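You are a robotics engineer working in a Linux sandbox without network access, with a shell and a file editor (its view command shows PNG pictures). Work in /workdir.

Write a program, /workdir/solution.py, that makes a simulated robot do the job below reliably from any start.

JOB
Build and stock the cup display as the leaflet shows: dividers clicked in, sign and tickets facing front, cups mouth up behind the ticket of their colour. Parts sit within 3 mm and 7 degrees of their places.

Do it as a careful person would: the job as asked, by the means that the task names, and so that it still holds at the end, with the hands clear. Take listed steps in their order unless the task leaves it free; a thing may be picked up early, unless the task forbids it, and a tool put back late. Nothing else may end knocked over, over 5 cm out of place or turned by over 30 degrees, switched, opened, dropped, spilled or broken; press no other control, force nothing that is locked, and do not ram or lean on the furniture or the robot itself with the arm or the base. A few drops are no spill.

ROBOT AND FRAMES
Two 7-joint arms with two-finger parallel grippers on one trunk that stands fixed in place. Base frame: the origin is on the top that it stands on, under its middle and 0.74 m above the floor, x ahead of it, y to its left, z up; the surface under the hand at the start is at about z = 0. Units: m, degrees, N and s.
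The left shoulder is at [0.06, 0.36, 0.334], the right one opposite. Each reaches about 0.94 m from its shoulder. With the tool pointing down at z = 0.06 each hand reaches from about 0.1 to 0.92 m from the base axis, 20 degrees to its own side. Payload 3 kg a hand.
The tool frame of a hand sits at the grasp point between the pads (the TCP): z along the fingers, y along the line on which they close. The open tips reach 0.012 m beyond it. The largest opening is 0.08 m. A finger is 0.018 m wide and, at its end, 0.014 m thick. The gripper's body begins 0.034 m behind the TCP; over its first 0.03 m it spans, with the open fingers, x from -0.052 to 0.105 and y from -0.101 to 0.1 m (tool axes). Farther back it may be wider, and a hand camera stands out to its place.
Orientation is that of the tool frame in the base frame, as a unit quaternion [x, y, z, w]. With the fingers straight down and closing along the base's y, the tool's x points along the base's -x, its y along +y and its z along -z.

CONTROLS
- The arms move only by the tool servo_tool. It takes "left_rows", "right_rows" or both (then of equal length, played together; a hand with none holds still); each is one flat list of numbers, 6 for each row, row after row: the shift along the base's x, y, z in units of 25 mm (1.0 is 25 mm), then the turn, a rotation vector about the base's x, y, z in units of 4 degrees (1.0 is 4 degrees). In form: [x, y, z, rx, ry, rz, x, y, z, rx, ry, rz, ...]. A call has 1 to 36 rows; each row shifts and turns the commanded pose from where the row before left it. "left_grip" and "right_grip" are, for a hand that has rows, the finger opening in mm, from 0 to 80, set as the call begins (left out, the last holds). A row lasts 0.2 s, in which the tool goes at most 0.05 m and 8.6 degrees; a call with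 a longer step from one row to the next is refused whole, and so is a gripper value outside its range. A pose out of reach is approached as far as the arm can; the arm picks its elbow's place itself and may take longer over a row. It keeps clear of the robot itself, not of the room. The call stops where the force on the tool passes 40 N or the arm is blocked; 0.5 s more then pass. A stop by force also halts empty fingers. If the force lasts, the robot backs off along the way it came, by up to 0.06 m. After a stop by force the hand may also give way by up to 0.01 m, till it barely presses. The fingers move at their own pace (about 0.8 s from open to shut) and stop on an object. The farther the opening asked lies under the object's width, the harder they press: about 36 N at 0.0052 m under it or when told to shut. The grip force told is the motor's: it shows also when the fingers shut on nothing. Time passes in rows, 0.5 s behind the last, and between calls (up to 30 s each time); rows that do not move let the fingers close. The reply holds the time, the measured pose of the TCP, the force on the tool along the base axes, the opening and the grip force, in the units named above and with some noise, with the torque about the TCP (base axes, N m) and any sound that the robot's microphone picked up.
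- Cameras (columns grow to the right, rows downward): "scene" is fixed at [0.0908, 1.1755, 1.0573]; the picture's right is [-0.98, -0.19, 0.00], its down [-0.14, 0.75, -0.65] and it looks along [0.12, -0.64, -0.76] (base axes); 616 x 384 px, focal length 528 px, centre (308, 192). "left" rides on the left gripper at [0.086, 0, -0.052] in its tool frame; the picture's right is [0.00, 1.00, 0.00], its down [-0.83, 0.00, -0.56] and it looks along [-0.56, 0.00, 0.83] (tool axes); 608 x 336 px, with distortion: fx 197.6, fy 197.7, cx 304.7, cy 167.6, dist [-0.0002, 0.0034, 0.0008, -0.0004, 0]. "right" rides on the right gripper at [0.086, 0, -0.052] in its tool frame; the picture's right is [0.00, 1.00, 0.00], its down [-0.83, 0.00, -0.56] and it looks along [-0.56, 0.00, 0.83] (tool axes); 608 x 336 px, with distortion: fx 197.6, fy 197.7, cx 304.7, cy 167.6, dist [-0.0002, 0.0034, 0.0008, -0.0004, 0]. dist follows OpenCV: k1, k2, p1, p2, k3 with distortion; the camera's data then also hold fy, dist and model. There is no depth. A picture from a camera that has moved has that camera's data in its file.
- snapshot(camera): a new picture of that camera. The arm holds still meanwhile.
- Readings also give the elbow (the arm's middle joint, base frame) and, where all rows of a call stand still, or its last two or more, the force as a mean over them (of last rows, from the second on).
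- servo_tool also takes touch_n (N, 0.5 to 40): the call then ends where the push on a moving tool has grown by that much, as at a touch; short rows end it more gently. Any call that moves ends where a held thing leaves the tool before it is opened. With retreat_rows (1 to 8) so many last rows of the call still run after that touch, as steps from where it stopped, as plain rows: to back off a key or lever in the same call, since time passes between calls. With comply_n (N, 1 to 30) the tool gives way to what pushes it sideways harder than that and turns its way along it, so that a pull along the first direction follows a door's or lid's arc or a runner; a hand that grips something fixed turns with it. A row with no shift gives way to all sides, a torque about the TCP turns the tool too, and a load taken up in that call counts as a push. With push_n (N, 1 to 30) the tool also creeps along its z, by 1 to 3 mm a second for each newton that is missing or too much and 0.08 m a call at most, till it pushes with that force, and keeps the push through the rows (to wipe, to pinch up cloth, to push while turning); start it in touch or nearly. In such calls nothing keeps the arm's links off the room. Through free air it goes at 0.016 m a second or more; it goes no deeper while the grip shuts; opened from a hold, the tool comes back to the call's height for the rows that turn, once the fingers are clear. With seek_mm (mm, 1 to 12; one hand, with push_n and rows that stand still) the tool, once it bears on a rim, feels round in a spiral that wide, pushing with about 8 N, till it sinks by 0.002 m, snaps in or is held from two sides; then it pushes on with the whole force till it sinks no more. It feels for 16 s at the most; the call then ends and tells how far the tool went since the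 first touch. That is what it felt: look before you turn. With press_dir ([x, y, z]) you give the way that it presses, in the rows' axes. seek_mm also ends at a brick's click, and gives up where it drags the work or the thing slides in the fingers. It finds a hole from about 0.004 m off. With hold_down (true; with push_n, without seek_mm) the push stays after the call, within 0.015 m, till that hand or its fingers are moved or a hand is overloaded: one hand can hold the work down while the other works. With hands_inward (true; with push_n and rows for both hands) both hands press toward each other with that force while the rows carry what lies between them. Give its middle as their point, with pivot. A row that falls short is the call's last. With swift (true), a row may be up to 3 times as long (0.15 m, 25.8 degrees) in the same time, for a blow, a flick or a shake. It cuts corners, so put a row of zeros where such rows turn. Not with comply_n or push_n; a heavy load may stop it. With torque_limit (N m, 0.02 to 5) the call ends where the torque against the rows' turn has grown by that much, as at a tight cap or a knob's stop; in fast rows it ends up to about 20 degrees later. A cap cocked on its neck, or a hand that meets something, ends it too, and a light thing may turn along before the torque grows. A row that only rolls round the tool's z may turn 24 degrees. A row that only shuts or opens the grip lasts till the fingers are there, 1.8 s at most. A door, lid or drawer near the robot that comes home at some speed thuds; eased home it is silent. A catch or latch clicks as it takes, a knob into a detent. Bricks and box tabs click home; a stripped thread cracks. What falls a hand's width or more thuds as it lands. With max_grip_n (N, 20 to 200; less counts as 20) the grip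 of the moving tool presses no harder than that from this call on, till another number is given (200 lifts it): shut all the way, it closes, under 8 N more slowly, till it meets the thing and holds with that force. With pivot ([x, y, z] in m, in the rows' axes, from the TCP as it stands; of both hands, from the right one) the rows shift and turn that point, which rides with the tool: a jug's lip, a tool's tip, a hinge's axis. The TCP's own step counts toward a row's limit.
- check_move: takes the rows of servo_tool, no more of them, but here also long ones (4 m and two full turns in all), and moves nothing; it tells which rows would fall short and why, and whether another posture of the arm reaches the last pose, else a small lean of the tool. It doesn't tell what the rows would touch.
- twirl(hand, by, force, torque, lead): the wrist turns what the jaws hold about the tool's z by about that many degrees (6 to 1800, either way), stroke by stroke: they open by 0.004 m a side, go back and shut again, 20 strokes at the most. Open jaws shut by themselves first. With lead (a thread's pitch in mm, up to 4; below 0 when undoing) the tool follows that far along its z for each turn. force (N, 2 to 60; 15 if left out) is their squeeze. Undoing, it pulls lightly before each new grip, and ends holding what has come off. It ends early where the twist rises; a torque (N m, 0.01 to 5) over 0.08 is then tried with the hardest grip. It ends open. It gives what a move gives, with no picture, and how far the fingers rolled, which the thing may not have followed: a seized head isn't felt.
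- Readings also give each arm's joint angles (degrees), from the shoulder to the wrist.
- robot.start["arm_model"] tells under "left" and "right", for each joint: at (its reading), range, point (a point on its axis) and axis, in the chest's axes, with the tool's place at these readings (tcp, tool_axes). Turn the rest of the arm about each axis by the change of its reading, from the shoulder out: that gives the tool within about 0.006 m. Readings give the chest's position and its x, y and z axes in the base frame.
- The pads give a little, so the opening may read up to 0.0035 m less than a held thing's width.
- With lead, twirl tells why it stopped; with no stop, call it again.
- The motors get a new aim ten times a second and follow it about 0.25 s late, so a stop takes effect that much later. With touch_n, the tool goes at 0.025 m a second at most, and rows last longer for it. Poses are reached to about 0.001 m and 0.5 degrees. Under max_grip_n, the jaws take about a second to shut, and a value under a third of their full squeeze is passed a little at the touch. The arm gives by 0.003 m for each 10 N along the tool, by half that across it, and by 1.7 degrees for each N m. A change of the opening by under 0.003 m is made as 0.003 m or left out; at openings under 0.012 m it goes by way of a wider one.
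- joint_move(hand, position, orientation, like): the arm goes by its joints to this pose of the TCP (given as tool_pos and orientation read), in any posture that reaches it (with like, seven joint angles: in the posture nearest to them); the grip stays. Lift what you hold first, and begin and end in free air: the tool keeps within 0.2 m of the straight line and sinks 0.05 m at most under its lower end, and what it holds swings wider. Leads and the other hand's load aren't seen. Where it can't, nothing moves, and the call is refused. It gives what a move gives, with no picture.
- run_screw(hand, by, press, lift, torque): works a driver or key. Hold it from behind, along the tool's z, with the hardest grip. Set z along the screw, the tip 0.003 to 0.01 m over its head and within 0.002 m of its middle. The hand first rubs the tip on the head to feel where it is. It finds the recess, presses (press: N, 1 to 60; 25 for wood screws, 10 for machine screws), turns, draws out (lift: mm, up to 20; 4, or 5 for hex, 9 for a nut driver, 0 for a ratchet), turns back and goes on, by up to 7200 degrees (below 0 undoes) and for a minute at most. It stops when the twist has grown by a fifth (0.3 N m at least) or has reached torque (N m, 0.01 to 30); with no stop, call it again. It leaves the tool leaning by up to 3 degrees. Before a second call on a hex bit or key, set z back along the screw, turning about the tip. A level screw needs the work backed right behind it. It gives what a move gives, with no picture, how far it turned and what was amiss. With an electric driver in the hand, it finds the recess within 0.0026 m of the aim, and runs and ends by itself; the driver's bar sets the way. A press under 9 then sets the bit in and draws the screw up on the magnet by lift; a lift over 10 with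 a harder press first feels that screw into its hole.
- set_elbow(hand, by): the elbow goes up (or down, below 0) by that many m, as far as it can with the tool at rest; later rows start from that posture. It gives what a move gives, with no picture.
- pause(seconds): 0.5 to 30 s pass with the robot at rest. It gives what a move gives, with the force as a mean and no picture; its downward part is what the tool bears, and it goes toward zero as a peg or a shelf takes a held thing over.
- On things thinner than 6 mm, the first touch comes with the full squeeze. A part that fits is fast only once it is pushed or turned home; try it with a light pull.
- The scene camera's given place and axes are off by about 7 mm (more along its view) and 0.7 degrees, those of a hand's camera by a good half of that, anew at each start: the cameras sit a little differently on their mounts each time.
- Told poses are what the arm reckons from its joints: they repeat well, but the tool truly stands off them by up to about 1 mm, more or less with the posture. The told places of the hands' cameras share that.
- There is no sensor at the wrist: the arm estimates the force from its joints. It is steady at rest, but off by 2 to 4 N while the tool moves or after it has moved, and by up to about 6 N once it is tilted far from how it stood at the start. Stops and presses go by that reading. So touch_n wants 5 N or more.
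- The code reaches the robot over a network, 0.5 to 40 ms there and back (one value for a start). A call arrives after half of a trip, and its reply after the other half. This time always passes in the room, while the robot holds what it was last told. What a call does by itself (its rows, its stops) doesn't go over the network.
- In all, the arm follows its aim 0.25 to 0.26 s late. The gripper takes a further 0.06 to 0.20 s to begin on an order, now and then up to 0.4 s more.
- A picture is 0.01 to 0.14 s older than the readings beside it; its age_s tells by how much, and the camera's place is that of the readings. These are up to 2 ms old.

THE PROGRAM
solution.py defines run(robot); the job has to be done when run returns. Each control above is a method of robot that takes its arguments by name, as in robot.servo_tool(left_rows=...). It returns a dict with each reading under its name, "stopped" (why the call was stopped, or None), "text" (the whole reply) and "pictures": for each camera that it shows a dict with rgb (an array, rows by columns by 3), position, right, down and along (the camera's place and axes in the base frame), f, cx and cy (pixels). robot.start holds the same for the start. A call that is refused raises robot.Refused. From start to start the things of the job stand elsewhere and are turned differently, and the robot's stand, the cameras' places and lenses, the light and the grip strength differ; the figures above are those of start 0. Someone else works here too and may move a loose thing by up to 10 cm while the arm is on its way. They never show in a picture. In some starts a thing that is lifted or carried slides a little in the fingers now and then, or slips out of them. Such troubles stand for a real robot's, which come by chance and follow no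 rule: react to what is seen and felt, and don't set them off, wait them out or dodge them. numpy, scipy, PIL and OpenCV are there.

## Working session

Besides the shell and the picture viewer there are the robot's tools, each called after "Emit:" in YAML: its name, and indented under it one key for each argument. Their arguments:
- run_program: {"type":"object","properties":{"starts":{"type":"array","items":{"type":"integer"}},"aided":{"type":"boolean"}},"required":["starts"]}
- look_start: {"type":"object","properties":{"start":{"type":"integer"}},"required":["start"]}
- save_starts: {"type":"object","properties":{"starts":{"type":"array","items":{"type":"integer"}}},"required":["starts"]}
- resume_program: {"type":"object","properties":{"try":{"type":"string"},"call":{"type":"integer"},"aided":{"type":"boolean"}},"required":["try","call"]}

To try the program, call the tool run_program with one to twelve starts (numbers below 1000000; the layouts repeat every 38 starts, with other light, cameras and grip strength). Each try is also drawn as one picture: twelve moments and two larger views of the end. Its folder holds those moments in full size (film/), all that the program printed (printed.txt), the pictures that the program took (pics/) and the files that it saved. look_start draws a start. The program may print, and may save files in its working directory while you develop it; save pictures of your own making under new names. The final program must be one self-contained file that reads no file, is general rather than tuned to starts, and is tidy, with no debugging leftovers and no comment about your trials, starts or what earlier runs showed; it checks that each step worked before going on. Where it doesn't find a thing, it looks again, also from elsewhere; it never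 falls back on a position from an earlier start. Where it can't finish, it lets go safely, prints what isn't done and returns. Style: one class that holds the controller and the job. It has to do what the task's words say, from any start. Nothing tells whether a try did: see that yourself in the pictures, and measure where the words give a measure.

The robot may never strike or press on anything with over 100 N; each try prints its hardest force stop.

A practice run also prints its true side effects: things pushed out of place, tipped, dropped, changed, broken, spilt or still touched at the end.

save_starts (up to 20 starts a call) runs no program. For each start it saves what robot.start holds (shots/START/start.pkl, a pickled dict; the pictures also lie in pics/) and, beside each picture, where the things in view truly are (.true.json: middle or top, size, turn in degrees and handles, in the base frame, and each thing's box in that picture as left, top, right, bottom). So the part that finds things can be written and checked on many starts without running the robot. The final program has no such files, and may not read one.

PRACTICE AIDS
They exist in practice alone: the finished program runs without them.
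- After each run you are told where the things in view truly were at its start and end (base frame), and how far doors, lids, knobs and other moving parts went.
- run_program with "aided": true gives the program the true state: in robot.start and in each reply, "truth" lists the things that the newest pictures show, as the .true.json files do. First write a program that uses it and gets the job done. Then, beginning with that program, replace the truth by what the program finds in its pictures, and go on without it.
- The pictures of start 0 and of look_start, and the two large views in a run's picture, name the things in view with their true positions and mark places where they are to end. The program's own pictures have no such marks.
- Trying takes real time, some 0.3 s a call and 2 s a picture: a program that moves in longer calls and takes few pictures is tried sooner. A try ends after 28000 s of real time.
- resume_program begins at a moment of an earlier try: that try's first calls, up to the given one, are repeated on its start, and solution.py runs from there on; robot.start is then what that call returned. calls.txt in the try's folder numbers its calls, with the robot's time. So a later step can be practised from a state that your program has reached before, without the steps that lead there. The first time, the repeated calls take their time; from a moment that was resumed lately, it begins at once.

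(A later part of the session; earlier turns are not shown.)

View /workdir/tmp/m.png

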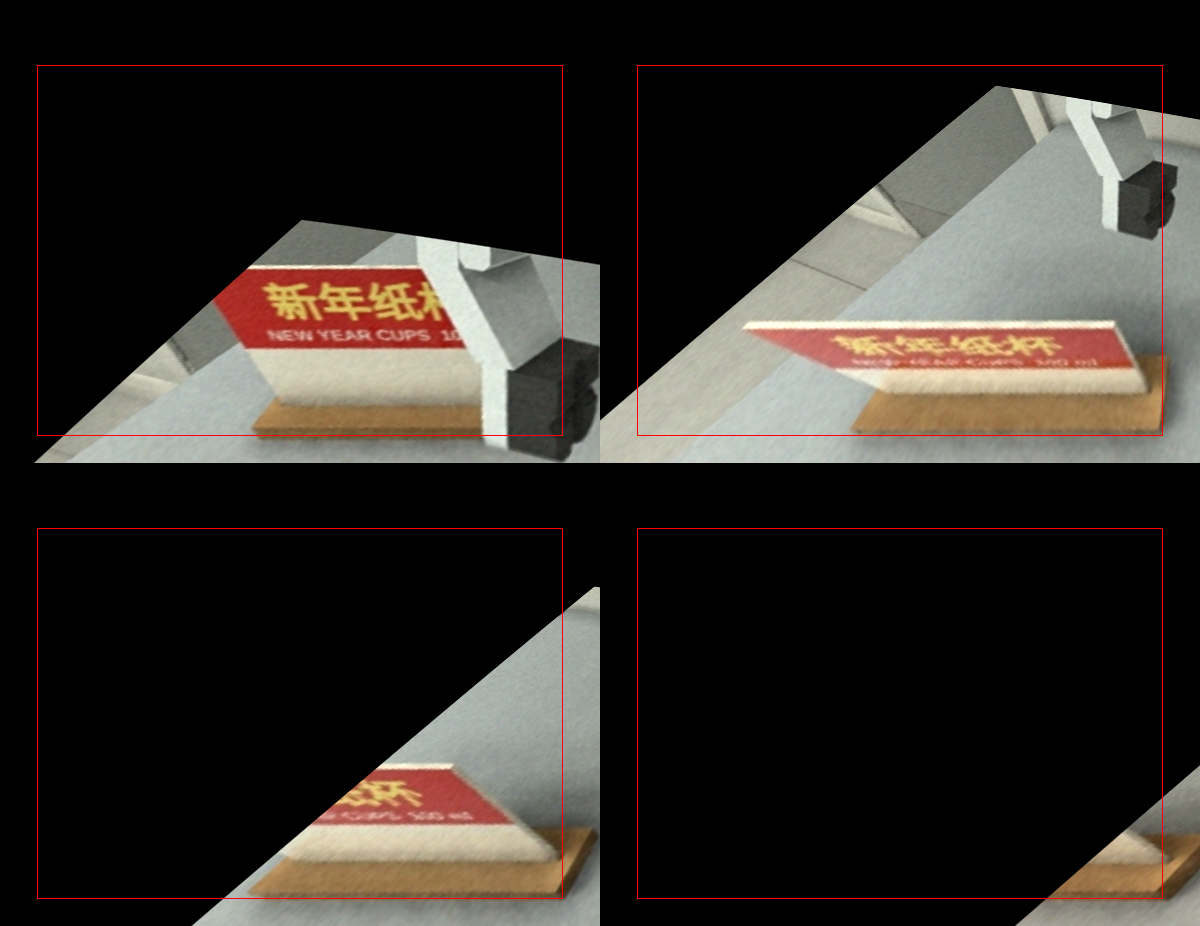

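```bash
cd /workdir && wc -l src/*.py && cat src/a_geom.py src/b_model.py
```

```text
  259 src/a_geom.py
   95 src/b_model.py
   87 src/c_grasp.py
  282 src/d_sight.py
  202 src/e_motion.py
  166 src/g_handle.py
  146 src/h_insert.py
   24 src/i_job.py
 1261 total
"""Builds and stocks the paper cup display with two arms and their hand cameras.

Poses are 4 x 4 matrices in the base frame, lengths are in metres. A flat part's own frame has
x along its length, y out of its printed face and z up.
"""
import functools
import itertools
from types import SimpleNamespace

import cv2
import numpy as np
from scipy import fft, ndimage
from scipy.optimize import least_squares
from scipy.spatial.transform import Rotation

MM = 0.001
FAR = 0.03
HANDS = ("left", "right")
OTHER = {"left": "right", "right": "left"}


# ---------------------------------------------------------------- poses

def frame(position=(0, 0, 0), rotation=np.eye(3)):
    pose = np.eye(4)
    pose[:3, :3], pose[:3, 3] = rotation, position
    return pose


def shift(x=0.0, y=0.0, z=0.0):
    return frame((x, y, z))


def turn(axis, degrees):
    return frame(rotation=Rotation.from_euler(axis, degrees, degrees=True).as_matrix())


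def planar(x, y, yaw, z=0.0):
    return shift(x, y, z) @ turn("z", yaw)


def yaw_of(pose):
    return np.degrees(np.arctan2(pose[1, 0], pose[0, 0]))


def inverse(pose):
    return frame(-pose[:3, :3].T @ pose[:3, 3], pose[:3, :3].T)


def apply(pose, points):
    return np.asarray(points) @ pose[:3, :3].T + pose[:3, 3]


def step_between(start, end):
    """The shift and the rotation vector (degrees) that lead from one pose to another."""
    spin = Rotation.from_matrix(end[:3, :3] @ start[:3, :3].T).as_rotvec(degrees=True)
    return end[:3, 3] - start[:3, 3], spin


def nudged(pose, change):
    """The pose shifted and turned (radians) along its own axes."""
    return pose @ frame(change[:3], Rotation.from_rotvec(change[3:6]).as_matrix())


def dot(a, b):
    return (a * b).sum(-1)


def cross(a, b):
    return a[..., (1, 2, 0)] * b[..., (2, 0, 1)] - a[..., (2, 0, 1)] * b[..., (1, 2, 0)]


def norm(a):
    return np.sqrt(dot(a, a))


def unit(a):
    return a / np.maximum(norm(a), 1e-12)[..., None]


DOWN = turn("y", 180)


# ---------------------------------------------------------------- the arms

# Modified Denavit-Hartenberg rows (a, d, twist in quarter turns) of the right arm, which the left mirrors.
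LINKS = ((0, 0.333, 0), (0, 0, -1), (0, 0.316, 1), (0.0825, 0, 1),
         (-0.0825, 0.384, -1), (0, 0, 1), (0.088, 0, 1), (0, 0.207, 0))
ARM_BASE = np.array([0.06, -0.36, 0.001])
MIRROR = {"right": np.ones(3), "left": np.array([1.0, -1.0, 1.0])}
HAND_MOUNT = np.radians(225)
READING_SIGN = np.array([1, 1, 1, -1, 1, -1, 1])
READING_ZERO = np.array([0, 0, 0, 0, 0, 180, 45])
JOINT_LOW = np.radians([-164, -99, -164, -174, -164, 1, -164])
JOINT_HIGH = np.radians([164, 99, 164, -6, 164, 213, 164])
JOINT_LEVER = np.array([0.8, 0.8, 0.5, 0.5, 0.25, 0.25, 0.15])
RAISED = np.radians([0, -25, 0, -115, 0, 90, 45])

# Spheres that fill the links: link, centre in its frame, radius.
LINK_SPHERES = np.array([
    (0, 0, -.08, 0, .06), (0, 0, -.03, 0, .06), (0, 0, 0, -.12, .06), (0, 0, 0, -.17, .06),
    (0, 0, -.025, -.07, .06), (1, 0, 0, .03, .06), (1, 0, 0, .08, .06), (1, 0, -.12, 0, .06),
    (1, 0, -.17, 0, .06), (1, 0, -.07, .025, .06), (2, 0, 0, -.06, .05), (2, 0, 0, -.1, .06),
    (2, .08, .06, 0, .055), (2, .08, .02, 0, .055), (2, .04, .03, -.035, .055), (3, 0, 0, .02, .055),
    (3, 0, 0, .06, .055), (3, -.08, .095, 0, .06), (3, -.08, .06, 0, .055), (3, -.04, .035, .03, .055),
    (4, 0, .055, 0, .052), (4, 0, .075, 0, .052), (4, 0, 0, -.22, .06), (4, 0, .05, -.18, .05),
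    (4, 0, .075, -.14, .035), (4, 0, .082, -.11, .033), (4, 0, .087, -.08, .033), (4, 0, .09, -.05, .035),
    (5, 0, 0, 0, .055), (5, .088, .035, 0, .05), (5, .088, -.01, 0, .05), (5, .045, 0, 0, .05),
    (6, 0, 0, .08, .048), (6, .045, .045, .083, .028)])
SPHERE_LINK = LINK_SPHERES[:, 0].astype(int)

# Spheres that fill the gripper's body, its side box and the camera: centre in the tool frame, radius.
BODY_SPHERES = np.array(
    [(0, y, z, .021) for y in np.linspace(-.081, .081, 9) for z in (-.055, -.082)]
    + [(x, y, -.044, .010) for y in np.linspace(-.088, .088, 13) for x in (-.008, .008)]
    + [(-.040, y, z, .014) for y in np.linspace(-.034, .034, 5) for z in (-.049, -.066)]
    + [(x, y, -.045, .006) for x in (-.014, .014) for y in (-.096, .096)]
    + [(-.048, y, -.043, .005) for y in (-.039, .039)]
    + [(.090, y, -.058, .021) for y in (-.004, .004)]
    + [(0, 0, -.09, .033), (.04, 0, -.077, .012), (.06, 0, -.069, .012)])

# Spheres that fill one finger, measured from its pad.
FINGER_SPHERES = np.array(
    [(x, y, .008, .004) for x in (-.005, .005) for y in (.004, .010)]
    + [(x, y, z, r) for x in (-.002, .002) for y, z, r in (
        (.007, .002, .007), (.007, -.004, .007), (.0105, -.014, .008), (.014, -.022, .009), (.018, -.03, .01))])


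def hand_spheres(opening):
    finger = FINGER_SPHERES + (0, opening / 2, 0, 0)
    return np.vstack([BODY_SPHERES, finger, finger * (1, -1, 1, 1)])


LINK_OFFSETS = np.array([turn("x", 90 * twist) @ shift(a, 0, d) for a, d, twist in LINKS])


def link_frames(hand, joints):
    """Axes and origins of the seven links and the tool for each row of joint angles."""
    angles = np.c_[np.atleast_2d(joints), np.full(np.size(joints) // 7, -HAND_MOUNT)].T[..., None]
    cos, sin, mirror = np.cos(angles), np.sin(angles), MIRROR[hand]
    poses = np.repeat(LINK_OFFSETS[:, None], angles.shape[1], 1)
    x, y = LINK_OFFSETS[:, None, :, 0], LINK_OFFSETS[:, None, :, 1]
    poses[..., 0], poses[..., 1] = cos * x + sin * y, cos * y - sin * x
    for link in range(1, 8):
        poses[link] = poses[link - 1] @ poses[link]
    poses = poses.swapaxes(0, 1)
    axes = poses[..., :3, :3] * mirror[:, None]
    axes[:, -1] *= mirror
    return axes, (poses[..., :3, 3] + ARM_BASE) * mirror


def tool_pose(hand, joints):
    axes, origins = link_frames(hand, joints)
    return frame(origins[0, -1], axes[0, -1])


def arm_spheres(hand, joints, on_tool):
    """Centres (posture, sphere, 3) and radii of the links' spheres and of those riding on the tool."""
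    axes, origins = link_frames(hand, joints)
    links = origins[:, SPHERE_LINK] + np.einsum("nkij,kj->nki", axes[:, SPHERE_LINK], LINK_SPHERES[:, 1:4])
    riding = origins[:, -1:] + on_tool[:, :3] @ axes[:, -1].transpose(0, 2, 1)
    return np.concatenate([links, riding], 1), np.r_[LINK_SPHERES[:, 4], on_tool[:, 3]]


def limit_gap(joints):
    return np.minimum(joints - JOINT_LOW, JOINT_HIGH - joints).min(-1)


def postures(hand, pose, count=140):
    """Joint angles that reach the tool pose, solved in closed form for a range of last joint angles."""
    mirror = MIRROR[hand]
    position, axes = pose[:3, 3] * mirror, pose[:3, :3] * mirror[:, None] * mirror
    q7 = np.linspace(JOINT_LOW[6], JOINT_HIGH[6], count)
    roll = (q7 - HAND_MOUNT)[:, None]
    x6, y6 = np.cos(roll) * axes[:, 0] - np.sin(roll) * axes[:, 1], -axes[:, 2]
    y5 = -cross(x6, y6)
    to_shoulder = ARM_BASE + (0, 0, 0.333) - position - 0.207 * y6 + 0.088 * x6
    upper, fore = np.hypot(0.316, 0.0825), np.hypot(0.384, 0.0825)
    along_x, along_y = dot(to_shoulder, x6), dot(to_shoulder, y6)
    with np.errstate(invalid="ignore"):
        q4 = np.arccos((upper ** 2 + fore ** 2 - dot(to_shoulder, to_shoulder)) / (2 * upper * fore))
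        q4 -= np.pi + np.arctan2(0.0825, 0.316) + np.arctan2(0.0825, 0.384)
        c4, s4 = np.cos(q4), np.sin(q4)
        side = np.sign(0.0825 - 0.0825 * c4 - 0.316 * s4)
        spread = np.arccos((0.0825 * s4 - 0.316 * c4 - 0.384) / np.hypot(along_x, along_y))
    found = []
    for wrist, shoulder in itertools.product((1, -1), repeat=2):
        q6 = (np.arctan2(along_x, along_y) + wrist * spread + 0.5) % (2 * np.pi) - 0.5
        c6, s6 = np.cos(q6)[:, None], np.sin(q6)[:, None]
        x5, z5 = c6 * x6 - s6 * y6, s6 * x6 + c6 * y6
        q5 = np.arctan2(-dot(to_shoulder, y5) * side, dot(to_shoulder, x5) * side)
        x4 = np.cos(q5)[:, None] * x5 - np.sin(q5)[:, None] * y5
        x3, z3 = c4[:, None] * x4 - s4[:, None] * z5, s4[:, None] * x4 + c4[:, None] * z5
        q2 = shoulder * np.arccos(np.clip(z3[:, 2], -1, 1))
        q1 = np.arctan2(shoulder * z3[:, 1], shoulder * z3[:, 0])
        z2 = np.stack([-np.sin(q1), np.cos(q1), 0 * q1], 1)
        q3 = np.arctan2(dot(x3, z2), dot(x3, cross(z2, z3)))
        found.append(np.stack([q1, q2, q3, q4, q5, q6, q7], 1))
    found = np.vstack(found)
    return found[limit_gap(found) > 0.02]


def follow(hand, joints, goal, steps=2):
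    """Where each posture ends when its tool goes straight to the goal, and whether it gets there."""
    joints = np.array(joints, ndmin=2)
    sign = MIRROR[hand][1]
    for left in [*range(steps, 0, -1), 1, 1]:
        axes, origins = link_frames(hand, joints)
        spin = cross(axes[:, -1].swapaxes(1, 2), goal[:3, :3].T).sum(1) / 2
        error = np.hstack([goal[:3, 3] - origins[:, -1], 0.3 * spin])
        pivots = sign * axes[:, :7, :, 2]
        jacobian = np.concatenate([cross(pivots, origins[:, -1:] - origins[:, :7]), 0.3 * pivots], 2)
        damped = jacobian.transpose(0, 2, 1) @ jacobian + 1e-4 * np.eye(6)
        joints = joints + (jacobian @ np.linalg.solve(damped, error[..., None] / left))[..., 0]
    return joints, norm(error) < 0.5 * MM


# ---------------------------------------------------------------- distances

def solid(pose, half, rounding=0.0):
    """A box whose upright edges may be rounded, as one row of numbers that ends with its bounds."""
    extent = np.abs(pose[:3, :3]) @ half
    return np.r_[inverse(pose)[:3].ravel(), half, rounding, pose[:3, 3] - extent, pose[:3, 3] + extent]


def post(x, y, bottom, top, radius):
    return solid(shift(x, y, (bottom + top) / 2), (radius, radius, (top - bottom) / 2), radius)


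def solid_gaps(centres, radii, solids):
    """The gap between each sphere and the nearest solid, up to FAR."""
    solids, flat = np.asarray(solids), centres.reshape(-1, 3)
    sizes = np.broadcast_to(radii, centres.shape[:-1]).ravel()
    near = np.ones((len(flat), len(solids)), bool)
    for axis in range(3):
        along = flat[:, axis, None]
        near &= (along + (sizes + FAR)[:, None] > solids[:, 16 + axis])
        near &= (along - (sizes + FAR)[:, None] < solids[:, 19 + axis])
    sphere, which = np.nonzero(near)
    rows = solids[which]
    to_local, rounding = rows[:, :12].reshape(-1, 3, 4), rows[:, 15]
    local = np.einsum("nij,nj->ni", to_local[..., :3], flat[sphere]) + to_local[..., 3]
    x, y, z = (np.abs(local) - rows[:, 12:15]).T
    x, y = x + rounding, y + rounding
    level = np.hypot(np.maximum(x, 0), np.maximum(y, 0)) + np.minimum(np.maximum(x, y), 0) - rounding
    distance = np.hypot(np.maximum(level, 0), np.maximum(z, 0)) + np.minimum(np.maximum(level, z), 0)
    gaps = np.full(len(flat), FAR)
    np.minimum.at(gaps, sphere, distance - sizes[sphere])
    return gaps.reshape(centres.shape[:-1])


def sphere_gaps(centres, radii, others, other_radii):
    """The least gap between two sets of spheres, for each posture."""
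    centres, others = centres.astype(np.float32), others.astype(np.float32)
    squares = dot(centres, centres)[..., None] + dot(others, others)[..., None, :]
    squares -= 2 * centres @ np.swapaxes(others, -1, -2)
    gaps = np.sqrt(np.maximum(squares, 0)) - (radii[:, None] + other_radii).astype(np.float32)
    return gaps.min((-1, -2), initial=FAR)


# ---------------------------------------------------------------- the room and the kit

TABLE = solid(shift(0.4, 0, -0.5), (2, 2, 0.5))
WALLS = [solid(shift(1.33, 0, 0), (0.5, 2, 2)), solid(shift(-0.95, 0, 0), (0.5, 2, 2)),
         solid(shift(0, 1.5, 0), (2, 0.45, 2)), solid(shift(0, -1.5, 0), (2, 0.45, 2))]
LOW_THINGS = solid(shift(0.4, 0, 0), (2, 2, 0.055))
# The arms' feet and the mast between them, with the berth that the arms keep from them.
ROBOT_SOLIDS = np.array(
    [post(0.06, y, -0.1, 0.16, 0.1) for y in (-0.36, 0.36)]
    + [solid(shift(-0.03, y, 0), (0.09, 0.12, 0.145), 0.03) for y in (-0.36, 0.36)]
    + [post(0, 0, -0.1, 0.07, 0.053), solid(shift(-0.016, 0, 0.087), (0.099, 0.032, 0.023)),
       solid(shift(0, 0, 0.1) @ turn("y", -12.5) @ shift(z=0.5), (0.03, 0.03, 0.5), 0.03)])
ARM_MARGIN = 0.015
TRAVEL_MARGIN = 0.015

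SIZE = {"divider": np.array([140, 4, 46]) * MM, "stop": np.array([52, 5, 50]) * MM,
        "ticket": np.array([52, 5, 36]) * MM, "sign": np.array([220, 4, 150]) * MM,
        "cup": np.array([58, 58, 60]) * MM}
SEAT, SLOT_DEPTH = 6 * MM, 13 * MM
LANES = {"red": 70 * MM, "yellow": 0.0, "green": -70 * MM}
DIVIDER_ROWS = np.array([-105, -35, 35, 105]) * MM
SLOT_ROW = {"ticket": -98 * MM, "stop": -76 * MM, "sign": 81 * MM}
CUP_ROWS = (-35 * MM, 35 * MM)
SIZE_ORDER = ("divider", "stop", "ticket", "cup", "sign")
LIFT = {"divider": 0.07, "stop": 0.06, "ticket": 0.06, "cup": 0.08, "sign": 0.08}
BACK_OFF = 0.07
ENTRY_PITCH = {"divider": 6.5, "stop": 6.5, "ticket": 6.5, "sign": 4.5}
ENTRY_INSET = 3.5 * MM

# What each kind of thing fills, as boxes in its own frame: centre, half size and rounding in mm.
SHAPES = {
    "divider": [((0, 0, 0), (70, 2, 23), 0), ((0, 0, -17), (70, 6, 6), 0)],
    "stop": [((0, 0, 0), (26, 2.5, 25), 0)],
    "ticket": [((0, 0, 0), (26, 2.5, 18), 0)],
    "sign": [((0, 0, 0), (110, 2, 75), 0)],
    "cup": [((0, 0, 0), (29, 29, 30), 29)],
    "tray": [((0, 0, 3), (75, 123, 3), 0), ((-88.5, 0, 10), (18.5, 123, 10), 0),
             ((81.5, 0, 10), (11.5, 123, 10), 0)],
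    "rack": [((0, 0, 9), (107, 38, 9), 0)],
    "holder": [((0, 0, 9), (123, 25, 9), 0)],
}


def thing(kind, pose, colour=None):
    return SimpleNamespace(kind=kind, pose=pose, colour=colour, place=None, stand=None, home=pose)


def places_in(tray):
    """Where the leaflet puts each part, in the order of its steps."""
    spots = [("divider", None, 0, y, 0) for y in DIVIDER_ROWS]
    spots += [("stop", None, SLOT_ROW["stop"], y, 90) for y in LANES.values()]
    spots += [("ticket", colour, SLOT_ROW["ticket"], y, 90) for colour, y in LANES.items()]
    spots += [("cup", colour, x, y, 0) for x in CUP_ROWS for colour, y in LANES.items()]
    spots += [("sign", None, SLOT_ROW["sign"], 0, 90)]
    return [SimpleNamespace(kind=kind, colour=colour, lane=y, slotted=kind != "cup", item=None,
                            pose=tray @ planar(x, y, yaw, SEAT + SIZE[kind][2] / 2))
            for kind, colour, x, y, yaw in spots]


def pitched(kind, side, along, across, sink, pitch):
    """A part's pose in the frame of its place, one lower corner leading and `sink` below the slot's lip."""
    corner = SIZE[kind] / 2 * (side, 0, -1)
    return (frame(corner + (side * along, across, SLOT_DEPTH)) @ turn("y", side * pitch)
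            @ shift(z=-sink) @ frame(-corner))


def slot_offsets(kind, side, pose):
    """The `along`, `across` and `sink` of a pitched pose."""
    corner = SIZE[kind] / 2 * (side, 0, -1)
    offset = apply(pose, corner) - corner
    sink = (SLOT_DEPTH - offset[2]) / pose[2, 2]
    crossing = offset + sink * pose[:3, 2]
    return side * crossing[0], crossing[1], sink


def solids_of(item):
    return [solid(item.pose @ frame(np.array(centre) * MM), np.array(half) * MM, rounding * MM)
            for centre, half, rounding in SHAPES[item.kind]]


def part_spheres(kind, pose):
    """Spheres that fill a part."""
    if kind == "rack":
        grid = [(x, y, 0.012) for x in np.linspace(-0.098, 0.098, 15) for y in (-0.029, 0.029)]
        return np.c_[apply(pose, grid), np.full(len(grid), 0.011)]
    if kind == "cup":
        return np.c_[apply(pose, [(0, 0, -0.006), (0, 0, 0.012)]), (0.03, 0.032)]
    length, _, height = SIZE[kind] / 2 - 5 * MM
    xs, zs = (np.linspace(-half, half, int(half / 0.011) + 2) for half in (length, height))
    grid = [(x, 0, z) for x in xs for z in zs]
    return np.c_[apply(pose, grid), np.full(len(grid), 7 * MM)]


CAMERA = frame((0.086, 0, -0.052), unit(np.array([[0, 1, 0], [-0.829, 0, -0.559], [-0.559, 0, 0.829]])).T)
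```

```bash
cd /workdir && cat src/c_grasp.py src/d_sight.py
```

```text
# ---------------------------------------------------------------- grasps

def grasp(pose, width, spare, cost, sides=(1, -1), drop=0.0, release=8 * MM):
    """A tool pose in the part's frame. Either of `sides` may lead into a slot, to be let go `drop` above its seat."""
    return SimpleNamespace(pose=pose, width=width, opening=width + spare, release=width + release,
                           cost=cost, sides=sides, drop=drop)


def usable(kind, holds):
    """The grasps in which the gripper's body keeps off the part, cheapest first."""
    body = solids_of(thing(kind, np.eye(4)))
    return sorted((hold for hold in holds
                   if solid_gaps(apply(hold.pose, BODY_SPHERES[:, :3]), BODY_SPHERES[:, 3], body).min() > 4 * MM),
                  key=lambda hold: hold.cost)


@functools.cache
def grasps_from_above(kind):
    """Grasps of an upright part. Long parts are taken near one end, so that they do not pivot on their leading corner."""
    length, thickness, height = SIZE[kind]
    found = []
    if kind == "cup":
        for lean, heading in itertools.product((0, 15, -15, 30, -30), range(15, 360, 30)):
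            pose = turn("z", heading) @ shift(z=height / 2 + abs(lean) / 15 * MM) @ turn("y", lean) @ DOWN
            found.append(grasp(pose, length, 14 * MM, abs(lean) / 30))
        return usable(kind, found)
    depths = {"divider": (9, 2), "stop": (7,), "ticket": (5,), "sign": (15,)}[kind]
    offsets = {"divider": (25, 15, 40), "sign": (70, 55)}.get(kind, (0, 12))
    for lean, offset, side, depth, spare, flip in itertools.product(
            (0, 12, -12, 24, -24, 36, -36), offsets, (1, -1), depths, (16, 9), (0, 180)):
        if offset or side > 0:
            pose = shift(side * offset * MM, 0, height / 2 - depth * MM) @ turn("y", lean) @ turn("z", flip)
            cost = abs(lean) / 40 + 0.6 * offsets.index(offset) + 0.8 * (depth < depths[0]) + 0.5 * (spare < 16)
            found.append(grasp(pose @ DOWN, thickness, spare * MM, cost, (side,) if offsets[0] else (1, -1)))
    if kind in ("stop", "ticket"):
        for lean, offset, above, spare, flip in itertools.product(
                (0, 10, -10, 15, -15, 20, -20, 25, -25, 30, -30, 35, -35), (0, 4, -4), (-1, 2.5), (12, 2), (90, -90)):
            pose = shift(0, offset * MM, height / 2 + above * MM) @ turn("x", lean) @ turn("z", flip)
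            cost = 0.4 + abs(lean) / 40 + abs(offset) / 8 + 0.5 * (above > 0) + 0.2 * (spare < 12)
            found.append(grasp(pose @ DOWN, length, spare * MM, cost, drop=6 * MM, release=3 * MM))
    return usable(kind, found)


def grasps_when_fallen(item):
    """Grasps of a part that lies on its side, away from its top so that the other hand can take it there."""
    length, _, height = SIZE[item.kind]
    ground = inverse(item.pose) @ planar(*item.pose[:2, 3], yaw_of(item.pose), item.pose[2, 3] - 4 * MM)
    found = []
    if item.kind == "divider":
        for offset, side, lean, spare, flip in itertools.product((45, 55, 30), (1, -1), (10, 20, 0, 30), (14, 7), (0, 180)):
            tips = 12.5 * MM * np.cos(np.radians(lean)) + 9 * MM * np.sin(np.radians(lean))
            pose = ground @ shift(side * offset * MM, 0, tips) @ turn("y", side * lean) @ turn("z", flip) @ DOWN
            found.append(grasp(pose, height, spare * MM, abs(lean - 10) / 40 + abs(offset - 45) / 30 + (spare < 14)))
    return usable(item.kind, found)


def alike(kind, pose):
    """The poses in which a part looks the same."""
    turns = {"cup": range(0, 360, 30), "divider": (0, 180), "stop": (0, 180)}.get(kind, (0,))
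    return [pose @ turn("z", angle) for angle in turns]


def upright(item):
    return item.pose[2, 2] > 0.9


def hands_apart(first, second):
    """Whether one hand can come to its grasp and the other can leave its own without their touching."""
    def swept(hold, opening, backs):
        spheres = hand_spheres(opening)
        return (np.vstack([apply(hold.pose @ shift(z=-back), spheres[:, :3]) for back in backs]),
                np.tile(spheres[:, 3], len(backs)))

    backs = (0, 0.015, 0.035)
    return min(sphere_gaps(*swept(first, first.width, (0,)), *swept(second, second.opening, backs)),
               sphere_gaps(*swept(first, first.opening, backs), *swept(second, second.width, (0,)))) > 5 * MM


def meeting_poses(giver, first, second):
    """Poses of a part in the air at which both tools point down and toward each other."""
    giving, taking = first.pose[:3, 2], second.pose[:3, 2]
    toward = (0, -1 if giver == "left" else 1, 0)
    facing = Rotation.align_vectors([toward, (0, 0, -1)], [unit(giving - taking), unit(giving + taking + 1e-3)])[0]
    for swing, heading in itertools.product((20, -10, 50), (0, 30, -30)):
        yield planar(0.38, 0, heading, 0.36) @ turn("y", -swing) @ frame(rotation=facing.as_matrix())


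# ---------------------------------------------------------------- pictures

def view_of(hand, picture, mount, opening, riding):
    """A hand camera's picture in logarithms, with a mask of what the spheres riding on the tool leave free."""
    axes = Rotation.from_matrix(np.array([picture[name] for name in ("right", "down", "along")]).T)
    told = frame(picture["position"], axes.as_matrix())
    image = np.log(cv2.GaussianBlur(np.asarray(picture["rgb"], np.float32), (0, 0), 0.7) + 10)
    view = SimpleNamespace(hand=hand, told=told, pose=told @ mount, image=image, opening=opening,
                           dist=picture.get("dist", np.zeros(5)),
                           focal=np.array([picture["f"], picture.get("fy", picture["f"])]),
                           centre=np.array([picture["cx"], picture["cy"]]))
    view.free = np.pad(np.ones(np.array(image.shape[:2]) - 6, np.uint8), 3)
    centres = apply(inverse(CAMERA @ mount), riding[:, :3])
    for (column, row), depth, radius in zip(pixels_of(view, centres), centres[:, 2], riding[:, 3]):
        if depth > 0.03 and column > -500:
            cv2.circle(view.free, (round(column), round(row)), round(view.focal[0] * (radius + 4 * MM) / depth), 0, -1)
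    return view


def pixels_of(view, points):
    """Where points in the camera's own frame show in its picture; far outside it if they do not."""
    x, y, z = np.moveaxis(points, -1, 0)
    x, y = x / np.maximum(z, 1e-3), y / np.maximum(z, 1e-3)
    k1, k2, p1, p2, k3 = view.dist
    square = x * x + y * y
    radial = 1 + square * (k1 + square * (k2 + square * k3))
    bent = np.stack([x * radial + 2 * p1 * x * y + p2 * (square + 2 * x * x),
                     y * radial + 2 * p2 * x * y + p1 * (square + 2 * y * y)], -1)
    return np.where(((z > 0.01) & (square < 4))[..., None], view.centre + view.focal * bent, -1000)


def project(view, points):
    return pixels_of(view, apply(inverse(view.pose), points))


def sampled(image, pixels):
    grid = np.asarray(pixels, np.float32)
    values = cv2.remap(image, grid.reshape(len(grid), -1, 2), None, cv2.INTER_LINEAR)
    return values.reshape(grid.shape[:-1] + image.shape[2:])


# ---------------------------------------------------------------- how things look

# Mixtures of the logarithms of red, green and blue, in units of a contrast that is just plain to see.
LIGHT = np.array([0.5, 0.4, 0.1]) / 0.04
WARM = np.array([1.0, 0.0, -1.0]) / 0.06
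RED = np.array([1.0, -1.0, 0.0]) / 0.1
TINTS = {"red": RED, "yellow": np.array([0.3, 0.7, -1.0]) / 0.1, "green": -RED * 2}
X, Y, UP = np.eye(3)
# The parts of a row that describes one sample of an edge.
POINT, TANGENT, TOWARD, FACING, ALSO_FACING, TINT = (slice(first, first + 3) for first in range(0, 18, 3))


def edge(start, end, toward, tint, facing=UP, also_facing=None):
    """Samples of a line (mm) across which `tint` rises in the direction `toward`, to a camera on the side `facing`."""
    start, end = np.array(start, float), np.array(end, float)
    count = max(int(min(norm(end - start) / 2, 1.6 * norm(end - start) ** 0.5)), 1)
    points = start + (np.arange(count)[:, None] + 0.5) / count * (end - start)
    rest = np.r_[unit(end - start), toward, facing, facing if also_facing is None else also_facing, tint]
    return np.c_[points * MM, np.tile(rest, (count, 1))]


def outline(corners, tint):
    """Samples round a flat face within which `tint` is higher."""
    normal = unit(cross(corners[1] - corners[0], corners[2] - corners[1]))
    return np.vstack([edge(start, end, cross(normal, unit(end - start)), tint, normal)
                      for start, end in zip(corners, np.roll(corners, -1, 0))])


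def rectangle(x, y, z, half_x, half_y):
    return np.array([(x + a * half_x, y + b * half_y, z) for a, b in ((-1, -1), (1, -1), (1, 1), (-1, 1))], float)


def circle(radius, z):
    angles = np.linspace(0, 2 * np.pi, 48, endpoint=False)
    return np.c_[radius * np.cos(angles), radius * np.sin(angles), np.full(len(angles), z)]


def silhouette(centre, half, tint, directions=(0, 1, 2)):
    """Samples of a block's edges along some of its axes, each to be seen where just one of its two faces is."""
    lines = []
    for axis, one, two, side in itertools.product(directions, (1, -1), (1, -1), (1, -1)):
        along, first, second = np.roll(np.eye(3), -axis, 0) * np.array([[1], [one], [two]])
        middle = centre + (first + second) * half
        lines.append(edge(middle - along * half, middle + along * half, -first - second, tint, side * first, -side * second))
    return np.vstack(lines)


def pad_edges(opening):
    """The edges of the dark finger pads, in the tool frame."""
    inner = opening / 2 / MM
    return np.vstack([line for side in (1, -1) for line in (
        edge((9, side * (inner + 9.05), -4), (9, side * (inner + 9.05), 8), side * Y, LIGHT / 4, X),
        edge((9, side * (inner + 1), 9.6), (9, side * (inner + 8), 9.6), UP, LIGHT / 4, X))])


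def moved(edges, pose):
    turned = edges[:, 3:15].reshape(-1, 3) @ pose[:3, :3].T
    return np.c_[apply(pose, edges[:, POINT]), turned.reshape(-1, 12), edges[:, TINT]]


@functools.cache
def looks(kind, lying=False):
    """The edges by which a thing is known, in its own frame. The first group serves to search for it."""
    if kind == "tray":
        slots = [rectangle(SLOT_ROW[card] / MM, lane / MM, 18.3, 2.3, 25.8)
                 for card in ("stop", "ticket") for lane in LANES.values()]
        slots.append(rectangle(SLOT_ROW["sign"] / MM, 0, 18.3, 2, 110.2))
        return [np.vstack([outline(slot, -LIGHT / 2) for slot in slots])]
    if kind == "cup":
        return [np.vstack([outline(circle(29.6, 29.5), LIGHT), outline(circle(25.7, 29.5), -LIGHT)])]
    if kind == "divider" and lying:
        corners = [(70, 6, -23), (-70, 6, -23), (-70, 2, 15), (-67.5, 2, 20.5), (-62, 2, 23),
                   (62, 2, 23), (67.5, 2, 20.5), (70, 2, 15)]
        return [np.vstack([edge(start, end, cross(Y, unit(np.subtract(end, start))), LIGHT, Y)
                           for start, end in zip(corners, corners[1:] + corners[:1])]),
                edge((-68, 6, -16), (68, 6, -16), -UP, LIGHT, Y)]
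    if kind == "divider":
        return [np.vstack([edge((-64, 2.2 * side, 23), (64, 2.2 * side, 23), -side * Y, LIGHT) for side in (1, -1)]),
                silhouette((0, 0, 0), (70, 2, 15), 3 * WARM, [2]), silhouette((0, 0, -19), (70, 6, 4), 3 * WARM, [1])]
    if kind == "sign":
        return [np.vstack([edge((-108, 2, 75), (108, 2, 75), Y - UP, RED, Y), edge((-108, 2, 0), (108, 2, 0), UP - Y, RED, Y)]),
                *(edge((110 * side, 2, 3), (110 * side, 2, 72), -side * X, RED, Y) for side in (1, -1))]
    if kind == "leaflet":
        return [edge((-205, 0, -148), (205, 0, -148), UP, WARM, Y),
                *(edge((210 * side, 0, -145), (210 * side, 0, 145), -side * X, WARM, Y) for side in (1, -1))]
    half = {"rack": (104, 42, 9), "holder": (121, 25, 9)}[kind]
    return [outline(rectangle(0, 0, 12, *half[:2]), WARM / 2), silhouette((0, 0, 9), half, WARM)]


def edges_of(kind, lying=False):
    groups = looks(kind, lying)
    return groups[-1] if kind in ("rack", "holder") else np.vstack(groups)


# ---------------------------------------------------------------- finding and fitting

def slopes(views, grid, height, tint):
    """The views' mean direction in which a tint rises on a level plane, as complex numbers no longer than one."""
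    total, weights = 0, 1e-3
    for view in views:
        points = apply(inverse(view.pose), np.dstack([*grid, np.full_like(grid[0], height)])).astype(np.float32)
        pixels = pixels_of(view, points)
        level = sampled(view.image @ np.float32(tint), pixels)
        slope = (cv2.Sobel(level, -1, 0, 1) + 1j * cv2.Sobel(level, -1, 1, 0)) / 8
        weight = sampled(view.free, pixels) * (view.pose[2, 3] - height) ** 2 / dot(points, points) ** 2 / 10
        total, weights = total + weight * slope / np.hypot(np.abs(slope), 1), weights + weight
    return total / np.maximum(weights, 0.5)


def candidates(views, edges, low, high, yaws, count):
    """The likeliest planar poses of some level edges between two corners, each with its score."""
    cell = 2 * MM
    rim = int(np.abs(edges[:, :2]).max() * 1.2 / cell) + 2
    shape = [fft.next_fast_len(int((b - a) / cell) + 2 * rim + 1) for a, b in zip(low, high)]
    grid = np.array(low, np.float32)[:, None, None] + (np.indices(shape, np.float32) - rim) * cell
    edges = edges[np.abs(edges[:, 5]) < 0.2]
    layers, layer_of = np.unique(np.c_[np.round(edges[:, 2] / cell) * cell, np.abs(edges[:, TINT])], axis=0, return_inverse=True)
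    layers = [edges[layer_of.ravel() == index] for index in range(len(layers))]
    spectra = [fft.fft2(slopes(views, grid, layer[:, 2].mean(), layer[0, TINT]).astype(np.complex64)) for layer in layers]
    best, best_yaw = np.zeros(shape), np.zeros(shape)
    for yaw in yaws:
        product = 0
        for layer, spectrum in zip(layers, spectra):
            turned, stamp = moved(layer, turn("z", yaw)), np.zeros(shape, np.complex64)
            rising = unit(turned[:, 6:8]) @ (1, 1j) * np.sign(layer[:, TINT] @ layer[0, TINT])
            np.add.at(stamp, tuple(np.round(turned[:, :2] / cell).astype(int).T), rising)
            product = product + spectrum * fft.fft2(stamp).conj()
        score = fft.ifft2(product).real / len(edges)
        best_yaw[score > best], best = yaw, np.maximum(best, score)
    inside = (grid[0] >= low[0]) & (grid[0] <= high[0]) & (grid[1] >= low[1]) & (grid[1] <= high[1])
    peaks = np.argwhere(inside & (best > 0) & (best == ndimage.maximum_filter(best * inside, 9)))
    peaks = sorted(map(tuple, peaks), key=lambda peak: -best[peak])[:count]
    return [(best[peak], planar(grid[0][peak], grid[1][peak], best_yaw[peak])) for peak in peaks]


def match(view, edges, pose, reach, masked=True):
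    """The edge samples in sight and, for each, the pixel within `reach` metres at which the picture shows it."""
    placed = moved(edges, pose)
    sight = view.pose[:3, 3] - placed[:, POINT]
    pixels = project(view, placed[:, POINT])
    ahead = project(view, placed[:, POINT] + 1e-4 * placed[:, TANGENT]) - pixels
    inward = project(view, placed[:, POINT] + 1e-4 * placed[:, TOWARD]) - pixels
    seen = np.minimum(dot(placed[:, FACING], sight), dot(placed[:, ALSO_FACING], sight)) > 0
    seen &= (sampled(view.free | (not masked), pixels) > 0) & (norm(ahead) > 3e-5 * view.focal[0] / norm(sight))
    if not seen.any():
        return None
    pixels, ahead, edges, sight = pixels[seen], unit(ahead[seen]), edges[seen], sight[seen]
    normals = ahead[:, ::-1] * (1, -1)
    normals *= np.sign(dot(normals, inward[seen]))[:, None]
    spread = np.clip(reach * view.focal[0] / norm(sight), 1.2, 12)[:, None]
    steps = np.arange(-np.ceil(spread.max()) - 1.5, np.ceil(spread.max()) + 1.6, 0.5)
    lines = pixels[:, None] + steps[:, None] * normals[:, None]
    profile = dot(sum(sampled(view.image, lines + aside * ahead[:, None]) for aside in (-1.2, 0, 1.2)) / 3, edges[:, None, TINT])
    slope, steps = (profile[:, 3:] - profile[:, :-3]) / 1.5, (steps[3:] + steps[:-3]) / 2
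    before, peak, after, steps = slope[:, :-2], slope[:, 1:-1], slope[:, 2:], steps[1:-1]
    merit = np.where((peak >= before) & (peak > after) & (np.abs(steps) <= spread + 0.3),
                     np.sqrt(np.maximum(peak, 0)) * np.exp(-(steps / spread) ** 2 / 2), 0)
    best = np.arange(len(merit)), merit.argmax(1)
    offset = steps[best[1]] + 0.25 * (before - after)[best] / np.minimum((before + after - 2 * peak)[best], -1e-6)
    strength = np.where(merit[best] > 0, np.maximum(peak[best], 0), 0)
    offset = np.where(strength > 0, offset, 0)
    return SimpleNamespace(view=view, points=edges[:, POINT], pixels=pixels + offset[:, None] * normals, normals=normals,
                           weight=strength ** 2 / (strength ** 2 + 0.5), offset=offset, seen=seen)


def misfit(found, pose):
    """How far (pixels) the matched samples lie off, and how that changes as the thing or the camera is nudged."""
    view = found.view
    relative = inverse(view.pose) @ pose
    points = apply(relative, found.points)
    pull = np.c_[found.normals, -dot(found.normals, points[:, :2]) / points[:, 2]] * view.focal[0] / points[:, 2:]
    own = pull @ relative[:3, :3]
    return (dot(found.pixels - pixels_of(view, points), found.normals),
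            np.c_[own, cross(found.points, own)], -np.c_[pull, cross(points, pull)])


def robust_step(rows, errors, weights, stiffness, start, noise):
    """The change that best removes the errors, heedless of outliers, against springs that are stretched by `start`."""
    change = np.zeros(rows.shape[1])
    for scale in (4, 2, 1, 1, 1):
        trust = weights / (1 + ((errors - rows @ change) / (scale * noise)) ** 2) ** 2
        change = np.linalg.solve(rows.T * trust @ rows + np.diag(stiffness), rows.T * trust @ errors - stiffness * start)
    return change


def sliding(pose):
    """The nudges with which a thing slides and turns on a level top."""
    x, y, z = pose[:3, :3]
    return np.array([np.r_[x, 0, 0, 0], np.r_[y, 0, 0, 0], np.r_[0, 0, 0, z * 10]]).T


def fitted(views, edges, pose, freedom=None, reaches=(3, 2, 1.5), leeway=5 * MM):
    """The pose near the given one at which the edges fit the views best."""
    freedom = sliding(pose) if freedom is None else freedom
    total = np.zeros(freedom.shape[1])
    for reach in reaches:
        matches = [found for view in views if (found := match(view, edges, pose, reach * MM))]
        if matches:
            errors, rows, _ = (np.concatenate(part) for part in zip(*(misfit(found, pose) for found in matches)))
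            weights = np.concatenate([found.weight for found in matches])
            change = robust_step(rows @ freedom, errors, weights, np.full(len(total), leeway ** -2), total, 0.8)
            pose, total = nudged(pose, freedom @ change), total + change
    return pose


def support(views, edges, pose):
    """The share of the edges in sight that the views bear out."""
    matches = [found for view in views if (found := match(view, edges, pose, 1.5 * MM))]
    nearness = [norm(found.view.pose[:3, 3] - pose[:3, 3]) ** -4 for found in matches]
    shown = sum(near * (found.weight * (np.abs(found.offset) < 1.3)).sum() for near, found in zip(nearness, matches))
    return shown / max(sum(near * len(found.weight) for near, found in zip(nearness, matches)), 1e-9)


def calibrated(views, tray=None):
    """How each camera sits on its mount, from the pads that all pictures show and from the tray, and the tray's pose."""
    mounts = {hand: next((inverse(view.told) @ view.pose for view in views if view.hand == hand), np.eye(4))
              for hand in HANDS}
    stiffness, total = np.r_[np.full(3, 0.05), np.tile(np.repeat((6 * MM, 0.006), 3), 2)] ** -2, np.zeros(15)
    for reach in (6, 6, 4, 2, 1) if tray is None else (4, 3, 2, 2, 2):
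        blocks = [np.zeros((0, 17))]
        for view in views:
            tool = view.told @ inverse(CAMERA)
            targets = [(match(view, pad_edges(view.opening), tool, reach * MM, masked=False), tool,
                        4 / sum(other.hand == view.hand for other in views), 0)]
            if tray is not None and norm(view.pose[:2, 3] - tray[:2, 3]) < 0.3:
                targets.append((match(view, edges_of("tray"), tray, reach * MM), tray, 0.1, 1))
            for found, pose, weight, free in targets:
                if found:
                    errors, own, camera = misfit(found, pose)
                    blocks.append(np.c_[errors, weight * found.weight, free * own @ sliding(pose),
                                        camera * (view.hand == "left"), camera * (view.hand == "right")])
        table = np.vstack(blocks)
        change = robust_step(table[:, 2:], table[:, 0], table[:, 1], stiffness, total, 0.5 * reach)
        total = total + change
        tray = None if tray is None else nudged(tray, sliding(tray) @ change[:3])
        mounts = {hand: nudged(mounts[hand], part) for hand, part in zip(HANDS, change[3:].reshape(2, 6))}
        for view in views:
            view.pose = view.told @ mounts[view.hand]
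    return mounts, tray
```

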